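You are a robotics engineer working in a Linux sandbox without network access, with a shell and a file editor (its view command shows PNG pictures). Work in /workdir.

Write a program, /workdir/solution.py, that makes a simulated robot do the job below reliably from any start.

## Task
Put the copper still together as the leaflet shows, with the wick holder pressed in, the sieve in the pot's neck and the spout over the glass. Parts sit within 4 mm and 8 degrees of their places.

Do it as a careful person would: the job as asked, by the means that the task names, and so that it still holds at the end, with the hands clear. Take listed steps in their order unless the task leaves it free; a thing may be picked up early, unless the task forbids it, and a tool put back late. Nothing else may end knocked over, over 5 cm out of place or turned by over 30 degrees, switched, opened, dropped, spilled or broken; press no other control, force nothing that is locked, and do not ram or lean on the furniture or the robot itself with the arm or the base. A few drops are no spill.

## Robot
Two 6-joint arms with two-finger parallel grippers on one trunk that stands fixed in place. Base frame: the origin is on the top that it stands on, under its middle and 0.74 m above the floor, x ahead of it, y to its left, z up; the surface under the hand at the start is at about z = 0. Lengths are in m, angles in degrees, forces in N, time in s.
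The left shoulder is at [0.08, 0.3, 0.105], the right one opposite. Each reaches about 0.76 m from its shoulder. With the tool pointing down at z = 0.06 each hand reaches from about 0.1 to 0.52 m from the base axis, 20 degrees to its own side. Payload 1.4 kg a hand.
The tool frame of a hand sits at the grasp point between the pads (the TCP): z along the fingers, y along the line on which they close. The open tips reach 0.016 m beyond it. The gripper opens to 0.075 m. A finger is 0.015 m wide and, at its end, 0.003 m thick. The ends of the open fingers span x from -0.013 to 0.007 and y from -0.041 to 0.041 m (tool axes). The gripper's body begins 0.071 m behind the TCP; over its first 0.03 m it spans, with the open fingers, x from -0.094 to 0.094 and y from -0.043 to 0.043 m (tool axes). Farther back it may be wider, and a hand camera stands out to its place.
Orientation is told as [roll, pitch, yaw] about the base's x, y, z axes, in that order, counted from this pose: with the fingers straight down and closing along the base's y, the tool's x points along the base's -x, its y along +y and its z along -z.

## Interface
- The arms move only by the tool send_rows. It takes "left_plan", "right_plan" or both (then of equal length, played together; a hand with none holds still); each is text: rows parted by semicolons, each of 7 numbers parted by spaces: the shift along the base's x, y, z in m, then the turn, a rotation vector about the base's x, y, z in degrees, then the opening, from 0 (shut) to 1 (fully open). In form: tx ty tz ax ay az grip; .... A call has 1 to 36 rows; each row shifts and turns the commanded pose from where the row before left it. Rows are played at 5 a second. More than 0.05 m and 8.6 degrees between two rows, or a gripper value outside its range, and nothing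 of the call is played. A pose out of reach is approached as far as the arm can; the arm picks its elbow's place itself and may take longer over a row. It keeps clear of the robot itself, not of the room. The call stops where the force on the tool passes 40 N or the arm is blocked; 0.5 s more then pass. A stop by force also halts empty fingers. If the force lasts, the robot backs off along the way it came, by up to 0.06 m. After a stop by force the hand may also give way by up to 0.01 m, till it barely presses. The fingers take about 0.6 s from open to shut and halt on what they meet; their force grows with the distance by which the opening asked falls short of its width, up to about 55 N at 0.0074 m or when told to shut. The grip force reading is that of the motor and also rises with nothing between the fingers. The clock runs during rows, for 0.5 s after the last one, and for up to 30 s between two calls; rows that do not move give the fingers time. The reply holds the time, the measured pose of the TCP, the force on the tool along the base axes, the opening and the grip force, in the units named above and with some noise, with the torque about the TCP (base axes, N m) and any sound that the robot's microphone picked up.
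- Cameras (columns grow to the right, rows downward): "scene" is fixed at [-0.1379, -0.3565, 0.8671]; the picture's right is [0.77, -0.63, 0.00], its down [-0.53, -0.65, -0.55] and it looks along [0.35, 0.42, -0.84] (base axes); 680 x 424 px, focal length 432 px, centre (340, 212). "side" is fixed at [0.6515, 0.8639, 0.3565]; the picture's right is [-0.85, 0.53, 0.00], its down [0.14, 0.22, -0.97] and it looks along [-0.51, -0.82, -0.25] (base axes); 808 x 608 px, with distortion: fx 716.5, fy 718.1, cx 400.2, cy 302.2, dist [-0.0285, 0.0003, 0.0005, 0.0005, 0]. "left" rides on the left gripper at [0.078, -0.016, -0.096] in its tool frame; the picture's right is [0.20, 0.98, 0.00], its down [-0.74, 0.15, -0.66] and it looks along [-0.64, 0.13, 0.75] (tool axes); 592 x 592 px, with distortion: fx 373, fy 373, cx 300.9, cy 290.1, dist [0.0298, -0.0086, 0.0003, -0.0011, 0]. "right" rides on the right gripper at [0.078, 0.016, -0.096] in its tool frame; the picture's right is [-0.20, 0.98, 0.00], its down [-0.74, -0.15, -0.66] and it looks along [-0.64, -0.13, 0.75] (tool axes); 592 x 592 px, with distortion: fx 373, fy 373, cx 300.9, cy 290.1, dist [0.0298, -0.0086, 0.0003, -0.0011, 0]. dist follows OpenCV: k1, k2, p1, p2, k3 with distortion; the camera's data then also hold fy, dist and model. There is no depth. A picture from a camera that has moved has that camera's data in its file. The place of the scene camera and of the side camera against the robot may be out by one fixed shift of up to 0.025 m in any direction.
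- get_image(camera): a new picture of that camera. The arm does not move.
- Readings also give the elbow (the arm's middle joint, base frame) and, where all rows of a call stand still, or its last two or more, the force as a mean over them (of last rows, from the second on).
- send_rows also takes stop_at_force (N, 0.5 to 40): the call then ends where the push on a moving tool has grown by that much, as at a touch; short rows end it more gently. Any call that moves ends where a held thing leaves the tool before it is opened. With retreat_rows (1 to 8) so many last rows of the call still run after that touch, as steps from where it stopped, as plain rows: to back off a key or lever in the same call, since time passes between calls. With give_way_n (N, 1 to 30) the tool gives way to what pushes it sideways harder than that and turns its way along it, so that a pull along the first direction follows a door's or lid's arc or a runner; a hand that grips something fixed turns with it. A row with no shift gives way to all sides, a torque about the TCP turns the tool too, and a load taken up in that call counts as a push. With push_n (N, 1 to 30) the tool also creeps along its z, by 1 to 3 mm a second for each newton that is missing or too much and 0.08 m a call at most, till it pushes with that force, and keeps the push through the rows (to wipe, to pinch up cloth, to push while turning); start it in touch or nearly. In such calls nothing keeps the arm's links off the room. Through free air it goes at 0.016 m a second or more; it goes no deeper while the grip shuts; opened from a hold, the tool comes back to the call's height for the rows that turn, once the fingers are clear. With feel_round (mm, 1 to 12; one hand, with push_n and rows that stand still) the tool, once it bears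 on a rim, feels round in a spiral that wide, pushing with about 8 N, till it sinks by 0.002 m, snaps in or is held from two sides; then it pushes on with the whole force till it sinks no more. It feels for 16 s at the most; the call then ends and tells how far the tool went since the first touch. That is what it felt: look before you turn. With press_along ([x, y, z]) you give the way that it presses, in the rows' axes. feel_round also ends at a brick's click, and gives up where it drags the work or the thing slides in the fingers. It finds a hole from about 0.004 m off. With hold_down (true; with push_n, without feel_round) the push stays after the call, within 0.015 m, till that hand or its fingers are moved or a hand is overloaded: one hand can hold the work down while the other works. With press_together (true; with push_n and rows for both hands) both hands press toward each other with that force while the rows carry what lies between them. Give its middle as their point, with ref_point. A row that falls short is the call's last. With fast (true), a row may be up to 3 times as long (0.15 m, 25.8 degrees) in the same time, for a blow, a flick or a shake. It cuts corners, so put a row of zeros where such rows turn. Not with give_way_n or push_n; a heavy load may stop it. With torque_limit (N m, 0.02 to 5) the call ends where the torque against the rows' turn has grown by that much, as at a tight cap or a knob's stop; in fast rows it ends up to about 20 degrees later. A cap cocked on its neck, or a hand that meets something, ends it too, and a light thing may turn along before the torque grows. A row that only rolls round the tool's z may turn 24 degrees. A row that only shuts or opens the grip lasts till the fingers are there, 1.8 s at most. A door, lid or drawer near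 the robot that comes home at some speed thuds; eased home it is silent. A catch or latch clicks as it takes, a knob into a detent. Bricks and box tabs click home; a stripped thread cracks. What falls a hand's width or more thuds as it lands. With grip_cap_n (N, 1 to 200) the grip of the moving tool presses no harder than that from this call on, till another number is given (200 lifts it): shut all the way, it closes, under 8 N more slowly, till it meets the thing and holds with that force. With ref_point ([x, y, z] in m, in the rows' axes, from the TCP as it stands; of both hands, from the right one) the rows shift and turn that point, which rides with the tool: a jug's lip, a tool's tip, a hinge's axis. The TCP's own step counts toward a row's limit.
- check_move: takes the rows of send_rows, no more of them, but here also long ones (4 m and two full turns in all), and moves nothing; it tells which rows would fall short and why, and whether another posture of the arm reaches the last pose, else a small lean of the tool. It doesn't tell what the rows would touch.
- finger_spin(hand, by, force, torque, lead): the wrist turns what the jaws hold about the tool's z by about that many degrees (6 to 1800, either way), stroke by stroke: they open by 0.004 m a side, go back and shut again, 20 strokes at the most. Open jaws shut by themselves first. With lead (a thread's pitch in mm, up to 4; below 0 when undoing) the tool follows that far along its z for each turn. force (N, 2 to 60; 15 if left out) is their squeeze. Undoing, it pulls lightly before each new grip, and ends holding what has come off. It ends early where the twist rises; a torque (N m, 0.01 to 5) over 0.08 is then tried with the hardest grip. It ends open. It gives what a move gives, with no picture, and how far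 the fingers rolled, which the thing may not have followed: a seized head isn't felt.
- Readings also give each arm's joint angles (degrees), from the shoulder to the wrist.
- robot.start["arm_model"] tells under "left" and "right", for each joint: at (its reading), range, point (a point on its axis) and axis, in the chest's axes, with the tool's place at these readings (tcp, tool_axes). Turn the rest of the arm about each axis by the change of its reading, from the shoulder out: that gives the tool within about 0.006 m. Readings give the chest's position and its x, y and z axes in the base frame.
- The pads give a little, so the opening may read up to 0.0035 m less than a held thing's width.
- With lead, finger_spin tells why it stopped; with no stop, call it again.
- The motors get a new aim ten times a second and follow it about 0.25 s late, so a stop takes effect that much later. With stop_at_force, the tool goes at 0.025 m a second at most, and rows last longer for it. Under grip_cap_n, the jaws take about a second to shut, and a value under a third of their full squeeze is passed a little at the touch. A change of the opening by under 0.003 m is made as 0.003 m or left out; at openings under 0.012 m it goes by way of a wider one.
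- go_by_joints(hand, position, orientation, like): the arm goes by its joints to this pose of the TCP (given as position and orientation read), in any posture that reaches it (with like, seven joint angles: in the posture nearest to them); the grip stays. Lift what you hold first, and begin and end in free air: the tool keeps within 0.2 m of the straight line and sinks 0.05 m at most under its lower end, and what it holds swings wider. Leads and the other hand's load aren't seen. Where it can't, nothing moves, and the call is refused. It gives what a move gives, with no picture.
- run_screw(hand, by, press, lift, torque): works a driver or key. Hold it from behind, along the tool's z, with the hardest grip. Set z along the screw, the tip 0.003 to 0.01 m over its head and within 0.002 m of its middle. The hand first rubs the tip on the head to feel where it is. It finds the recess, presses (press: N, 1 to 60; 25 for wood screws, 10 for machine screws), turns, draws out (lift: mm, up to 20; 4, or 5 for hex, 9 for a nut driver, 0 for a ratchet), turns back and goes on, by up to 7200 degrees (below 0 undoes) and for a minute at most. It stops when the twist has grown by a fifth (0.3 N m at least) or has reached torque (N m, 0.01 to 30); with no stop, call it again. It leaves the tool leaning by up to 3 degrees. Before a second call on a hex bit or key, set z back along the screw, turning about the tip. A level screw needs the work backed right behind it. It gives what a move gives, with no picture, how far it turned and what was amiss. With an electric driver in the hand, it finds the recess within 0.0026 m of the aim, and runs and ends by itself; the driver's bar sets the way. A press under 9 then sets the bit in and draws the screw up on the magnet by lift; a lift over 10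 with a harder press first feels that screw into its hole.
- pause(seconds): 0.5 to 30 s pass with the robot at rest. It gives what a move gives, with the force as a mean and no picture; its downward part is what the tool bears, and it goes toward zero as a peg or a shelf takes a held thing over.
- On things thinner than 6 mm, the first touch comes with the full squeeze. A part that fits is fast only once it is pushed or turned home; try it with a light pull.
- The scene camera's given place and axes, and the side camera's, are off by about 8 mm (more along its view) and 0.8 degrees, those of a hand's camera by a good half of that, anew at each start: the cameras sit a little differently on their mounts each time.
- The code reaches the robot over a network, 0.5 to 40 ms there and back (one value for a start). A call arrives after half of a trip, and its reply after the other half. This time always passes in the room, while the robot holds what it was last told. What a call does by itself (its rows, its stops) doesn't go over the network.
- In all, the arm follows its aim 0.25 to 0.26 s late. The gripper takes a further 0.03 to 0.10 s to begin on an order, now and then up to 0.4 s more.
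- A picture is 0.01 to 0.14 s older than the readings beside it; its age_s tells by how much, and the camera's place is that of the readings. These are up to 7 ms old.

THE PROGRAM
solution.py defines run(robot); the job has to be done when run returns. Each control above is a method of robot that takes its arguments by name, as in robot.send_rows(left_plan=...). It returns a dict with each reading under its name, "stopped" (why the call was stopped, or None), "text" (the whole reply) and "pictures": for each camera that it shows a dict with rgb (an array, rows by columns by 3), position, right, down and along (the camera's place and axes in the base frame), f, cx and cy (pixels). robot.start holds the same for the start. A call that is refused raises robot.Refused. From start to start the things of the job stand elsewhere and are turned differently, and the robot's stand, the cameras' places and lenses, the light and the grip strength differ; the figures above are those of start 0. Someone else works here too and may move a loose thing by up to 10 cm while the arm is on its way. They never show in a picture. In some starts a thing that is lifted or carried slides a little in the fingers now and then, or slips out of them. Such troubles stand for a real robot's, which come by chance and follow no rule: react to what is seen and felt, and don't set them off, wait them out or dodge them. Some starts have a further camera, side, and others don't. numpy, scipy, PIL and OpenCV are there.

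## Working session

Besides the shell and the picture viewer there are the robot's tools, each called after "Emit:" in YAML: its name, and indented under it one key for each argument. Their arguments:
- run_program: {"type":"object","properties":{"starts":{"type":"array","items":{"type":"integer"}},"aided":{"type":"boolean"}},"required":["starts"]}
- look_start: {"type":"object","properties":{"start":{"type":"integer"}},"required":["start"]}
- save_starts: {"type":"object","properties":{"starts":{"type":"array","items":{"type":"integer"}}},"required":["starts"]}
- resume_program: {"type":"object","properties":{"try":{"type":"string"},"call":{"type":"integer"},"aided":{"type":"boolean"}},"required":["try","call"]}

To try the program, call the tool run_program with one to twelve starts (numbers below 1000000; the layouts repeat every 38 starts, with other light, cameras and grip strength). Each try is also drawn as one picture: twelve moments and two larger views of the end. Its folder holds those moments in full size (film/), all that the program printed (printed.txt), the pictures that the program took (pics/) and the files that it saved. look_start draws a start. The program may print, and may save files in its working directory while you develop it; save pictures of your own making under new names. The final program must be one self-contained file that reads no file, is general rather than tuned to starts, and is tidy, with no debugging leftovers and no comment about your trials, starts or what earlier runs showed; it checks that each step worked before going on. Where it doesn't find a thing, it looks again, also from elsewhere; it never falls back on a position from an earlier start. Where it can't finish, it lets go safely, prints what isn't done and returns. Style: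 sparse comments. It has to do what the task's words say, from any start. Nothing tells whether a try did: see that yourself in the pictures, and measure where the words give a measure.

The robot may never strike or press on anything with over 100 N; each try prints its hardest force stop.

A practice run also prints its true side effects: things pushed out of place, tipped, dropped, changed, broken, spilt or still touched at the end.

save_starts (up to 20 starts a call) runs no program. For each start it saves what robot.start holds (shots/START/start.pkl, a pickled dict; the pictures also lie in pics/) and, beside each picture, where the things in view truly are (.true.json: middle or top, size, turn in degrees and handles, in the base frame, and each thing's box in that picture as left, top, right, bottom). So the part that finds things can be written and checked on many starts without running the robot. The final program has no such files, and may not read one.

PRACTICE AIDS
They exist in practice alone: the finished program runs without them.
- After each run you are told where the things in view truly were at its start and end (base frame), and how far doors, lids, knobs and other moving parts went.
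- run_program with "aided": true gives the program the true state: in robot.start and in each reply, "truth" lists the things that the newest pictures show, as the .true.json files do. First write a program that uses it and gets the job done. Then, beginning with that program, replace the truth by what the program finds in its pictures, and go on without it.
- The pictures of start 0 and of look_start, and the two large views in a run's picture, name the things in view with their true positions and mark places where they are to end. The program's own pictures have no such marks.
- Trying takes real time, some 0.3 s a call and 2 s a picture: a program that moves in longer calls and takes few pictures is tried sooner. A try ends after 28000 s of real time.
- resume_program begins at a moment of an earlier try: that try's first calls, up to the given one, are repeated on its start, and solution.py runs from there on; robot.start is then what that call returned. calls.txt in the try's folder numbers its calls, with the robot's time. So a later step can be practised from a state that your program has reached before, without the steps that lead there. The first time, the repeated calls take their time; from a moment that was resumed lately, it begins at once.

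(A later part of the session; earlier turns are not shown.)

```bash
cd /workdir; cat src/d_world.py src/e_motion.py src/f_net.py
```

```text
from c_models import *


# ---------------------------------------------------------------- the robot's body

def balls_of(*rows):
    return np.array([ball for row in rows for ball in row], float) * MM


LINK_BALLS = [
    balls_of([(0, 0, z, 36) for z in (70, 115, 160, 205)], [(0, 0, 264, 48)]),
    balls_of([(-35, 0, 15, 42), (-60, 0, 55, 36), (-60, 0, 245, 42)], [(-60, 0, z, 32) for z in (95, 130, 165, 200)]),
    balls_of([(0, 0, 40, 38), (-48, 0, 74, 44), (0, 0, 74, 38)]),
    balls_of([(-44, 0, -115, 33), (-44, 0, -148, 33)],
             [(x, y, -83, 19) for x in (-84, -58, -32, -6) for y in (-30, 0, 30)])]
CAMERA_BALLS = balls_of([(0, -8, -130, 12), (25, -11, -125, 10), (50, -14, -119, 10), (86, -18, -107, 14)],
                        [(*apply(mount('left'), MM * np.array([x, y, z - 13.5])) / MM, 7)
                         for x in (-7.5, 7.5) for y in (-7.5, 7.5) for z in (-7.5, 7.5)])
FINGER_BALLS = balls_of(*([(x, r, z, r) for x in xs] for z, r, xs in (
    (14, 2.3, (-3, 4)), (7, 2.5, (-9, -2, 5)), (0, 3, (-13, -4, 5)), (-8, 3.7, (-18, -7, 4)), (-17, 5, (-23, -10, 3)),
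    (-29, 7.5, (-30, -14, 2)), (-44, 10.5, (-37, -18, 0)), (-63, 12, (-84, -67, -50, -33, -16, 0)))))
FOOT_BALLS = balls_of([(0, 0, -75, 45), (0, 0, -35, 45), (0, 0, 0, 62)])
MAST_BALLS = balls_of([(0, 0, 25, 60), (0, 0, 70, 50), (-60, 0, 780, 130)],
                      [(-170 * t, 0, 100 + 500 * t, 28) for t in np.linspace(0, 1, 14)])
PADS = 5 * MM * UP
PLATE = Shape(box((-36, 36), (-100, 100), (0, 8)))
ARM_UNITS = np.repeat([DEG, DEG, MM, DEG, MM, DEG, MM, DEG], 3)
ARM_BIAS = ARM_UNITS * [0, 0.5, 0, 0.4, 0, 0, 0, 1, -2, 0, 0, 0, 1, 0, -3.5, 0, -0.9, 0, 0, 0, 0, 0, 0, 0]
ARM_DOUBT = ARM_UNITS * np.r_[0.5, 0.6, 0.6, 2.3, 1.7, 2.3, 3, 3, 5, 0.4, 0.5, 0.5, 10, 3, 3, 0.3, 0.4, 0.2, [0.6] * 3, [0.12] * 3]


class Arm:
    """An arm: its motor angles, and the errors of its joints, camera, foot and present posture."""

    def __init__(self, hand):
        self.hand, self.error = hand, ARM_BIAS
        self.q, self.gap, self.load = np.zeros(6), FULL, None

    def base(self, error):
        return shift(foot(self.hand)) @ small(error[..., 12:18])

    def frames(self, q=None, error=None):
        error = self.error if error is None else error
        *rest, tool = (self.base(error) @ T for T in links((self.q if q is None else q) + error[..., :6]))
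        return *rest, tool @ small(error[..., 18:])

    def tool(self, q=None, error=None):
        return self.frames(q, error)[-1]

    def lens(self, error=None):
        return mount(self.hand) @ small((self.error if error is None else error)[..., 6:12])

    def solve(self, T):
        return joints(inv(self.base(self.error)) @ T @ inv(small(self.error[18:]))) - self.error[:6]

    def hand_balls(self, gap):
        finger = FINGER_BALLS + [0, gap / 2, 0, 0]
        return np.r_[LINK_BALLS[3], CAMERA_BALLS * [1, SIDE[self.hand], 1, 1], finger, finger * [1, -1, 1, 1]]

    def balls(self, q, gap, extra=np.zeros((0, 4))):
        sets = [*LINK_BALLS[:3], np.r_[self.hand_balls(gap), extra]]
        points = np.concatenate([apply(T, b[:, :3]) for T, b in zip(self.frames(q), sets)], -2)
        return points, np.concatenate(sets)[:, 3]

    def height(self, q):
        points, radii = self.balls(q, self.gap)
        return (points[..., 2] - radii)[..., len(LINK_BALLS[0]):].min(-1)


# ---------------------------------------------------------------- the scene

def block(xs, ys, zs):
    return Shape(box(*(np.array(span) / MM for span in (xs, ys, zs))))


LEAFLET_ROOM = Shape(Hull([(x, y, z) for x in (-214, 214) for y, z in ((-102, 0), (48, 268), (100, 268), (100, 0))], ''))
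ROUND_TABLE = [block((-1.5, -0.66), (-1, 1), (0, 0.35)), block((0.85, 1.5), (-1, 1), (0, 0.35)),
               block((-1.5, 1.5), (0.39, 1), (0, 1))]
BEYOND_SHOULDERS = [block((-1, 1), (0.53, 1.5), (0, 0.3)), block((-1, 1), (-1.5, -0.53), (0, 0.3))]
AHEAD = Shape(Hull([(x, y, z) for y in (-900, 900) for x, z in ((390, 0), (540, 270), (900, 270), (900, 0))], ''),
              box((590, 900), (-900, 900), (0, 1000)))


def separation(a, ra, b, rb):
    """The least gap between two sets of balls, for each row of the first."""
    square = dot(a, a)[..., None] + dot(b, b)[..., None, :] - 2 * a @ b.swapaxes(-1, -2)
    return (np.sqrt(np.maximum(square, 0)) - ra[:, None] - rb).min((-1, -2))


class World:
    """Where everything is thought to be. A held thing's pose is kept in the frame of the tool."""

    def __init__(self):
        self.arms = {hand: Arm(hand) for hand in SIDE}
        self.poses, self.proof, self.last_seen, self.clues, self.spout_seen = {}, {}, {}, {}, False
        sizes = {**dict.fromkeys(SIDE, 24), **dict.fromkeys(SHAPES, 6)}
        ends = np.cumsum(list(sizes.values()))
        self.slots = {key: np.arange(end - size, end) for (key, size), end in zip(sizes.items(), ends)}
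        self.cov = np.diag(np.r_[ARM_DOUBT, ARM_DOUBT, np.ones(6 * len(SHAPES))] ** 2)

    def holder(self, name):
        return next((arm for arm in self.arms.values() if arm.load == name), None)

    def other(self, arm):
        return next(a for a in self.arms.values() if a is not arm)

    def where(self, name):
        arm = self.holder(name)
        return arm.tool() @ self.poses[name] if arm else self.poses[name]

    def centre(self, name):
        return apply(self.where(name), SHAPES[name].centre)

    def put(self, name, T, doubt, proof=0):
        slot = self.slots[name]
        self.poses[name], self.proof[name] = T, proof
        self.cov[slot], self.cov[:, slot] = 0, 0
        self.cov[slot, slot] = np.square(doubt)

    def forget(self, name):
        self.last_seen[name] = self.centre(name)
        del self.poses[name], self.proof[name]
        for arm in self.arms.values():
            arm.load = None if arm.load == name else arm.load

    def assume(self, name, T, doubt):
        """Takes it as a measurement that the thing stands at T."""
        slot = self.slots[name]
        gain = self.cov[:, slot] @ np.linalg.inv(self.cov[self.block(name)] + np.diag(np.square(doubt)))
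        self.restore(self.state(), gain @ offset(self.poses[name], T))
        self.cov = self.cov - gain @ self.cov[slot]

    def cruise(self):
        """The height above which no loose or unknown thing can be in the way."""
        return 0.11 if {*FIXTURES, 'pipe'} <= set(self.poses) else 0.165

    def on_table(self, points, margin=0.0):
        if 'board' not in self.poses:
            return (abs(points[..., :2] - [0.33, 0]) < [0.3 + margin, 0.55 + margin]).all(-1)
        return (abs(apply(inv(self.poses['board']), points)[..., :2] - [0.055, 0]) < [0.56 + margin, 0.3 + margin]).all(-1)

    def loosen(self, key, doubt):
        slot = self.slots[key][-len(doubt):]
        self.cov[slot, slot] += np.square(doubt)

    def block(self, name):
        return np.ix_(self.slots[name], self.slots[name])

    def shake(self, name, modes):
        """Adds doubt as to the thing's pose: it may have made any of these steps."""
        self.cov[self.block(name)] += modes.T @ modes

    def state(self):
        return {hand: arm.error for hand, arm in self.arms.items()}, dict(self.poses)

    def restore(self, state, step=None):
        """Goes back to an earlier state, changed by a step."""
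        step = np.zeros(len(self.cov)) if step is None else step
        for hand, error in state[0].items():
            self.arms[hand].error = error + step[self.slots[hand]]
        self.poses = {name: nudge(T, step[self.slots[name]]) if step[self.slots[name]].any() else T
                      for name, T in state[1].items()}

    def move(self, arm, q, gap):
        """Takes new readings. What was known of the error of the old posture fades."""
        kept, slot = np.exp(-travel(q, arm.q) / 0.15), self.slots[arm.hand][18:]
        arm.q, arm.gap, arm.error = q, gap, arm.error * np.repeat([1, kept], [18, 6])
        self.cov[slot] *= kept
        self.cov[:, slot] *= kept
        self.loosen(arm.hand, ARM_DOUBT[18:] * np.sqrt(1 - kept ** 2))

    def obstacles(self, without):
        found = [(LEAFLET_ROOM if name == 'leaflet' else SHAPES[name], self.where(name))
                 for name in self.poses if name not in without]
        found += [(PLATE, shift(foot(hand) * [1, 1, 0])) for hand in SIDE]
        if 'board' in self.poses:
            found += [(shape, self.poses['board']) for shape in ROUND_TABLE]
        else:
            found += [(shape, np.eye(4)) for shape in BEYOND_SHOULDERS]
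        return found if 'leaflet' in self.poses else found + [(AHEAD, np.eye(4))]

    def gaps(self, points, radii, without=(), table=True):
        """The distance of each ball from the table and the things on it."""
        flat, r = points.reshape(-1, 3), np.broadcast_to(radii, points.shape[:-1]).ravel()
        gap = np.minimum(flat[:, 2] - r + (0 if table else 1), FAR)
        for shape, T in self.obstacles(without):
            centre, half = apply(T, shape.centre), abs(T[:3, :3]) @ (shape.high - shape.low) / 2
            near = np.flatnonzero(abs(flat[:, 2] - centre[2]) < half[2] + r + gap)
            for k in (1, 0):
                near = near[abs(flat[near, k] - centre[k]) < half[k] + r[near] + gap[near]]
            if len(near):
                gap[near] = np.minimum(gap[near], shape.distance(apply(inv(T), flat[near])) - r[near])
        return gap.reshape(points.shape[:-1])

    def clearance(self, *how, **more):
        return self.clearances(*how, **more).min(1)

    def clearances(self, arm, q, gap, without=(), load=None, alone=False, tips=1.0):
        """How far the arm keeps from the room and from the robot in each posture. A load is a name and its pose in the tool."""
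        extra = np.zeros((0, 4))
        if load:
            extra = SHAPES[load[0]].balls
            extra, without = np.c_[apply(load[1], extra[:, :3]), extra[:, 3]], (*without, load[0])
        points, radii = arm.balls(q, gap, extra)
        upper, hand = len(LINK_BALLS[0]), sum(map(len, LINK_BALLS[:3]))
        best = (self.gaps(points[:, upper:], radii[upper:], without) * np.where(radii[upper:] < 6 * MM, tips, 1)).min(1)
        other = self.other(arm)
        fixed = [MAST_BALLS, FOOT_BALLS + [*foot(other.hand), 0]]
        if not alone:
            fixed.append(np.column_stack(other.balls(other.q, other.gap))[:hand + len(LINK_BALLS[3]) + 4])
            fixed.append([[*other.tool()[:3, 3], 0.05]])
        fixed, own = np.concatenate(fixed), FOOT_BALLS + [*foot(arm.hand), 0]
        some = np.flatnonzero((radii > 0.01) | (np.arange(len(radii)) % 5 == 0))
        far = some[some >= hand]
        body = np.minimum(separation(points[:, some], radii[some], fixed[:, :3], fixed[:, 3]),
                          separation(points[:, far], radii[far], own[:, :3], own[:, 3]))
        body = np.minimum(body, separation(points[:, far], radii[far], points[:, :upper], radii[:upper]))
        return np.c_[best, 1.5 * (body - 0.01)]

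    def cast(self, eye, rays, without=()):
        """Distance and class of what each ray meets first."""
        best, kind = np.full(len(rays), np.inf), np.zeros(len(rays), int)
        bodies = [(SHAPES[name], self.where(name)) for name in self.poses if name not in without]
        for arm in self.arms.values():
            bodies += [(PALM, arm.tool()), *((FINGER, T) for T in fingers(arm.tool(), arm.gap))]
        for shape, T in bodies:
            c = apply(T, shape.centre) - eye
            mid = rays @ c
            near = np.flatnonzero((c @ c - mid * mid < shape.radius ** 2) & (mid > -shape.radius))
            if len(near):
                t, face = shape.cast(T, eye, rays[near])
                nearer = t < best[near]
                best[near[nearer]], kind[near[nearer]] = t[nearer], face[nearer]
        return best, kind

    def behind_robot(self, arm, eye, rays, reach):
        """Which rays meet the mast, a foot or the other arm within their reach."""
        other = self.other(arm)
        balls = np.r_[np.column_stack(other.balls(other.q, other.gap))[:sum(map(len, LINK_BALLS)) + 4], MAST_BALLS,
                      np.column_stack(arm.balls(arm.q, arm.gap))[:len(LINK_BALLS[0])],
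                      np.concatenate([FOOT_BALLS + [*foot(hand), 0] for hand in SIDE])]
        c = balls[:, :3] - eye
        mid = rays @ c.T
        return ((mid > 0) & (mid < reach[:, None]) & (dot(c, c) - mid * mid < (balls[:, 3] + 4 * MM) ** 2)).any(1)


def about_pads(T, shifts, turns):
    """Steps for a held thing at T: these shifts, and these turns about the middle of the pads."""
    return np.r_[np.c_[shifts, 0 * shifts], np.c_[np.cross(turns, T[:3, 3] - PADS), turns]]


def wobble(T, tool, size):
    """How a held thing may move between the pads: chiefly by sliding down and by swinging."""
    slides = np.r_[0.25 * MM * np.eye(3), 1.5 * MM * tool[2:3, :3] * [1, 0, 1]]
    return size * about_pads(T, slides, DEG * np.diag([1.2, 2, 1.2]))


def fingers(tool, gap):
    return [tool @ shift([0, s * gap / 2, 0]) @ np.diag([1.0, s, 1, 1]) for s in (1, -1)]


# ---------------------------------------------------------------- paths

LEVER = np.array([0.45, 0.45, 0.35, 0.25, 0.2, 0.12])


def travel(a, b):
    return norm((a - b) * LEVER)


def grow(arm, ends, passable, rounds, rng):
    """Grows a tree of postures from either end till they meet. Returns the postures between the ends, or None."""
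    nodes, parents, sides = ends, np.array([-1, -1]), np.array([0, 1])
    for k in range(2 * rounds):
        mine, others, count = np.flatnonzero(sides == k % 2), np.flatnonzero(sides != k % 2), 48
        near, far = nodes[rng.choice(mine, count)], nodes[rng.choice(others, count)]
        wander = near + rng.uniform(0, 1, (count, 1)) ** 2 * (far - near) + rng.normal(0, 0.35, near.shape)
        moved = rng.normal(0, 1, (count, 6)) * [0.04, 0.04, 0.04, 0, 0, 0.4] + [0, 0, 0.04, 0, 0, 0]
        aims = np.where(rng.random((count, 1)) < 0.5, wander, arm.solve(nudge(arm.tool(near), moved)))
        origin = mine[travel(aims[:, None], nodes[mine]).argmin(1)]
        share = np.minimum(rng.uniform(0.02, 0.14, count) / (travel(aims, nodes[origin]) + 1e-9), 1)
        aims = nodes[origin] + share[:, None] * (aims - nodes[origin])
        ok = passable(nodes[origin], aims)
        new = len(nodes) + np.arange(ok.sum())
        nodes, parents, sides = np.r_[nodes, aims[ok]], np.r_[parents, origin[ok]], np.r_[sides, 0 * new + k % 2]
        if not len(new):
            continue
        length = travel(nodes[new, None], nodes[others]) * rng.uniform(1, 1.3, (len(new), len(others)))
        order = np.argsort(length.min(1))[:8]
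        pairs = np.c_[new[order], others[length.argmin(1)[order]]]
        for pair in pairs[passable(*nodes[pairs.T])][:1]:
            chains = [[i] for i in pair]
            for chain in chains:
                while parents[chain[-1]] > 1:
                    chain.append(parents[chain[-1]])
            return nodes[chains[0] + chains[1]]
    return None


def route(world, arm, goal, gap, rng):
    """Postures that lead to the goal with as wide a berth as can be had, or None. A load stays low and over the table."""
    load = (arm.load, world.poses[arm.load]) if arm.load else None
    ends = np.array([arm.q, goal])
    at_ends, room_at_ends, low_at_ends = world.clearances(arm, ends, gap, load=load), room(ends), arm.height(ends)
    carried = arm.tool(ends) @ load[1] if load else None
    if at_ends[1, 0] < min(at_ends[0, 0], -3 * MM):
        return None

    def free(q):
        away = slope * travel(q[:, None], ends)
        ok = room(q) > min(room_at_ends.min() - 0.01, 0.03)
        ok &= arm.height(q) > np.minimum((low_at_ends - 5 * MM + 2 * away).min(1), cruise)
        if load:
            T = arm.tool(q) @ load[1]
            ok &= (tilt(T) < tilt(carried).max() + 0.6 * licence) & (T[:, 2, 3] < carried[:, 2, 3].max() + 0.1 * licence)
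            ok &= world.on_table(T[:, :3, 3], 0.03 * (licence - 1)) | (away.min(1) < 0.05 * slope * licence)
        if ok.any():
            least = np.minimum((at_ends - 2 * MM + away[ok, :, None]).min(1), berth)
            ok[ok] = (world.clearances(arm, q[ok], gap, load=load) > least).all(1)
        return ok

    def passable(a, b):
        run, u = spread(travel(a, b) / 0.01)
        u += 0.5 / np.bincount(run)[run]
        ok = np.ones(len(a), bool)
        for first in (0, 2, 1, 3):
            some = np.flatnonzero(ok[run] & (np.arange(len(run)) % 4 == first))
            if len(some):
                ok[run[some[~free(a[run[some]] + (b - a)[run[some]] * u[some, None])]]] = False
        return ok

    for berth, slope, licence, rounds in ((0.035, 0.15, 1, 6), (0.025, 0.12, 1, 10), (0.018, 0.08, 2, 15), (0.012, 0.05, 3, 25),
                                          (0.008, 0.03, 9, 50)):
        cruise = 0 if len(world.poses) == len(SHAPES) and (load or berth < 0.02) else world.cruise()
        if passable(ends[:1], ends[1:])[0]:
            return [goal]
        between = grow(arm, ends, passable, rounds, rng)
        if between is not None:
            nodes = np.r_[ends, between]
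            i, j = np.triu_indices(len(nodes), 1)
            cost = np.zeros((len(nodes),) * 2)
            cost[i, j] = (travel(nodes[i], nodes[j]) + 0.05) * passable(nodes[i], nodes[j])
            before, path = dijkstra(cost, directed=False, indices=1, return_predecessors=True)[1], [0]
            while path[-1] > -1 and path[-1] != 1:
                path.append(before[path[-1]])
            if path[-1] == 1:
                return list(nodes[path[1:]])
    return None


# ---------------------------------------------------------------- places to look from

def choose_view(world, arm, points, weights, spans, rng):
    """The posture from which the camera sees most of the weighted points at about their distances, and its worth."""
    count, other = 6000, world.other(arm)
    picks = rng.choice(len(points), count, p=weights / weights.sum())
    bearing = np.arctan2(*(points[picks] - foot(arm.hand))[:, 1::-1].T)
    turn, pitch, roll = (rng.normal(0, 1, (3, count)).T * [0.7, 0.45, 0.9] + [0, 0.4, 0]).T
    camera = spin(2, bearing + turn) @ spin(1, -pitch) @ pose(DOWN) @ spin(2, roll) @ arm.lens()
    sight = unit(np.c_[rng.uniform(-0.25, 0.25, count), rng.uniform(-0.45, -0.25, count), np.ones(count)])
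    sight = (camera[:, :3, :3] @ sight[..., None])[..., 0]
    camera[:, :3, 3] = points[picks] - sight * (spans[picks] * rng.uniform(0.7, 1.4, count))[:, None]
    q = arm.solve(camera @ inv(arm.lens()))
    q = q[(room(q) > 0.06) & (sight[:, 2] < -0.2)][:1200]
    q = q[arm.height(q) > world.cruise() + 5 * MM][:400]
    if not len(q):
        return 0, None
    cameras = arm.tool(q) @ arm.lens()
    shown = quality(cameras, points, spans)
    if other.load:
        lines = unit(points - (other.tool() @ other.lens())[:3, 3])
        shown *= 1.1 - dot(unit(points - cameras[:, None, :3, 3]), lines) ** 2
    price = 1 + 0.7 * travel(q, arm.q)
    order = np.argsort(-(shown @ weights) / price)[:200]
    order = order[(world.clearances(arm, q[order], arm.gap) > [0.03, 0.07 if other.load else 0.03]).all(1)][:12]
    best, now = (0, None), arm.q
    for k in order:
        some = np.flatnonzero(shown[k])
        arm.q = q[k]
        open_view = unhidden(world, arm, cameras[k, :3, 3], points[some])
        arm.q = now
        best = max(best, ((shown[k] * weights)[some] @ open_view / price[k], q[k]), key=lambda pair: pair[0])
    return best


def quality(cameras, points, spans):
    """How well each camera shows each point, from 0 to 1, if nothing stands between."""
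    v = apply(inv(cameras), points)
    reach, drop = norm(v), cameras[..., 2, 3:] - points[:, 2]
    x, y = np.moveaxis(v[..., :2] / np.maximum(v[..., 2:], MM), -1, 0)
    inside = np.clip(np.minimum(0.76 - abs(x), np.minimum(y + 0.74, -0.02 - y)) / 0.15, 0, 1)
    return inside * np.clip(2 - reach / spans, 0, 1) * np.clip(0.25 + drop / reach, 0, 1)


def unhidden(world, arm, eye, points, without=()):
    rays, reach = unit(points - eye), norm(points - eye)
    return (world.cast(eye, rays, without)[0] > reach - 6 * MM) & ~world.behind_robot(arm, eye, rays, reach)
from d_world import *


# ---------------------------------------------------------------- moving

REST = DEG * np.array([0, 10, 70, 60, 0, 0])
BAND, STILL = DEG * np.array([0.25, 0.55, 0.5, 0.5, 0.45, 0.4]), 0.08 * DEG


class Friction:
    """How far each joint's aim has to lead it: a sag, and a dead band in the sense of its travel."""

    def __init__(self):
        self.terms = np.c_[0 * BAND, BAND]
        self.cov = np.tile(np.diag([0.3 * DEG, 0.12 * DEG]) ** 2, (6, 1, 1))

    def lead(self, sense):
        return self.terms[:, 0] + self.terms[:, 1] * sense

    def reload(self, sag=None):
        """A load was taken up, or put down again."""
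        self.cov[1:5, 0, 0] += (0.5 * DEG) ** 2
        if sag is not None:
            self.terms[:, 0] = sag

    def learn(self, lead, step, distance):
        self.cov += np.diag([0.5 * DEG, 0.06 * DEG]) ** 2 * (distance + 0.006)
        h = np.c_[np.ones(6), np.sign(step)]
        spread = (self.cov @ h[..., None])[..., 0]
        gain = spread / (dot(spread, h) + (0.25 * DEG) ** 2)[:, None] * (abs(step) > STILL)[:, None]
        self.terms += gain * (lead - self.lead(np.sign(step)))[:, None]
        self.cov -= gain[:, :, None] * spread[:, None]


def ramp(start, end, pace):
    """Postures from start to end, one for each row, that speed up and slow down."""
    fine = links(np.linspace(start, end, 11))[-1]
    step = offset(fine[:-1], fine[1:])
    effort = 10 * max(norm(step[:, :3]).max() / 0.042, norm(step[:, 3:]).max() / (7.5 * DEG)) / pace
    rising = np.arange(int(np.ceil(effort + 1.34))) + 0.5
    speed = np.minimum(np.minimum(rising, rising[::-1]), 1.5)
    return start + np.cumsum(speed)[:, None] / speed.sum() * (end - start)


class Driver:
    """Sends rows to the robot and keeps the world's arms up to date."""

    def __init__(self, robot, world):
        self.robot, self.world, self.rng = robot, world, np.random.default_rng(0)
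        self.aim = {hand: read_pose(robot.start, hand) for hand in SIDE}
        self.opening = dict.fromkeys(SIDE, 1.0)
        self.friction = {hand: Friction() for hand in SIDE}
        self.read(robot.start)

    def read(self, reply):
        self.reply = reply
        for hand, arm in self.world.arms.items():
            self.world.move(arm, joints(shift(-foot(hand)) @ read_pose(reply, hand)), reply[hand + '_finger_gap'])

    def aimed(self, arm):
        return joints(shift(-foot(arm.hand)) @ self.aim[arm.hand])

    def play(self, arm, postures, gap=None, **options):
        """Plays one row for each posture. Returns why the arm stopped, or None."""
        hand = arm.hand
        if gap is not None:
            self.opening[hand] = float(np.clip(gap / FULL, 0, 1))
        aims = np.r_[[self.aim[hand]], shift(foot(hand)) @ links(np.array(postures))[-1]]
        steps = offset(aims[:-1], aims[1:]) / [1, 1, 1, DEG, DEG, DEG]
        pieces = 1 + np.maximum(norm(steps[:, :3]) / 0.049, norm(steps[:, 3:]) / 8.5).astype(int)
        steps = np.repeat(steps / pieces[:, None], pieces, 0)
        for first in range(0, len(steps), 36):
            rows = [' '.join(f'{v:.6f}' for v in (*step, self.opening[hand])) for step in steps[first:first + 36]]
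            try:
                reply = self.robot.send_rows(**{hand + '_plan': ';'.join(rows)}, **options)
            except self.robot.Refused as refusal:
                self.aim[hand] = aims[0] if first == 0 else read_pose(self.reply, hand)
                return f'refused: {refusal}'
            self.read(reply)
            stopped = reply['stopped'] or ('out of reach' if 'out of reach' in reply['text'] else None)
            if stopped:
                self.aim[hand] = read_pose(reply, hand)
                return stopped
        self.aim[hand] = aims[-1]
        return None

    def glide(self, arm, postures, pace=1.0, gap=None, free=True):
        """Takes the joints through the postures, allowing for their friction, and learns about it if nothing is touched."""
        friction, origin = self.friction[arm.hand], arm.q
        rows, start, lead = [], origin, self.aimed(arm) - origin
        for end in postures:
            step = end - start
            lead = np.where(abs(step) > STILL, friction.lead(np.sign(step)), lead)
            rows += list(np.clip(ramp(start, end, pace) + lead, *LIMITS))
            start = end
        stopped = self.play(arm, rows, gap)
        if stopped:
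            raise Trouble(f'the {arm.hand} arm was stopped: {stopped}')
        if free:
            friction.learn(rows[-1] - arm.q, step, travel(arm.q, origin))

    def go(self, arm, goal, gap=None):
        path = route(self.world, arm, goal, max(arm.gap, gap or 0), self.rng)
        if path is None:
            raise Trouble(f'no free way for the {arm.hand} arm')
        self.glide(arm, path, 0.6 if arm.load else 0.9, gap)

    def reach(self, arm, T, pace=0.3, gap=None, free=True):
        """Moves the tool in a straight line."""
        step = offset(arm.tool(), T)
        postures = arm.solve(nudge(arm.tool(), np.linspace(0, 1, int(norm(step[:3]) / 0.05) + 2)[1:, None] * step))
        if room(postures).min() < -DEG:
            raise Trouble(f"the place is out of the {arm.hand} arm's reach")
        self.glide(arm, postures, pace, gap, free)

    def settle(self, arm, T, points, tolerance):
        """Brings these points of the tool close to where T has them."""
        for k in range(7):
            self.reach(arm, T, 0.12)
            if norm((apply(arm.tool(), points) - apply(T, points)) * [1, 1, 0.6]).max() < tolerance * (1 + k / 8):
                return

    def grip(self, arm, gap, **options):
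        stopped = self.play(arm, [self.aimed(arm)] * 3, gap, **options)
        if stopped:
            raise Trouble(f'the {arm.hand} hand was stopped: {stopped}')
from e_motion import *


# ---------------------------------------------------------------- telling the parts in a picture

def fold(x):
    h, w, c = x.shape
    return x.reshape(h // 2, 2, w // 2, 2, c).swapaxes(1, 2).reshape(h // 2, w // 2, 4 * c)


def unfold(x):
    h, w, c = x.shape
    return x.reshape(h, w, 2, 2, c // 4).swapaxes(1, 2).reshape(2 * h, 2 * w, c // 4)


def double(x):
    return x.repeat(2, 0).repeat(2, 1)


def relu(x):
    return np.maximum(x, 0)


def convolve(x, weights):
    """A 1 x 1 or 3 x 3 convolution; the last row of the weights is the bias."""
    h, w, c = x.shape
    if len(weights) == c + 1:
        return (x.reshape(-1, c) @ weights[:-1] + weights[-1]).reshape(h, w, -1)
    flat, size = np.pad(x, ((1, 2), (1, 1), (0, 0))).reshape(-1, c), h * (w + 2)
    flat = np.concatenate([flat[k:len(flat) - 2 + k] for k in range(3)], 1)
    y = sum(flat[k * (w + 2):][:size] @ weights[3 * c * k:3 * c * (k + 1)] for k in range(3))
    return y.reshape(h, w + 2, -1)[:, :w] + weights[-1]


def segment(rgb, layers):
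    """A small U-Net: the chance of each label, at half the picture's size."""
    layers = iter(layers)

    def conv(x):
        return convolve(x, next(layers))

    h, w = rgb.shape[:2]
    x = np.pad(rgb, ((0, -h % 32), (0, -w % 32), (0, 0)), 'edge').astype(np.float32) / 64 - 2
    skips = [relu(conv(fold(x)))]
    for blocks in (1, 2, 1, 2):
        x = relu(conv(fold(skips[-1])))
        for _ in range(blocks):
            x = x + relu(conv(x))
        skips.append(x)
    for skip in skips[3:0:-1]:
        x = relu(double(conv(x)) + skip)
        x = x + relu(conv(x))
    x = conv(relu(unfold(conv(x)) + conv(skips[0])))[:h // 2, :w // 2]
    x = np.exp(x - x.max(-1, keepdims=True))
    return x / x.sum(-1, keepdims=True)


@cache
def layers():
    import os, pickle
    return pickle.load(open(os.environ.get('NET', '/workdir/data/w.pkl'), 'rb'))
```

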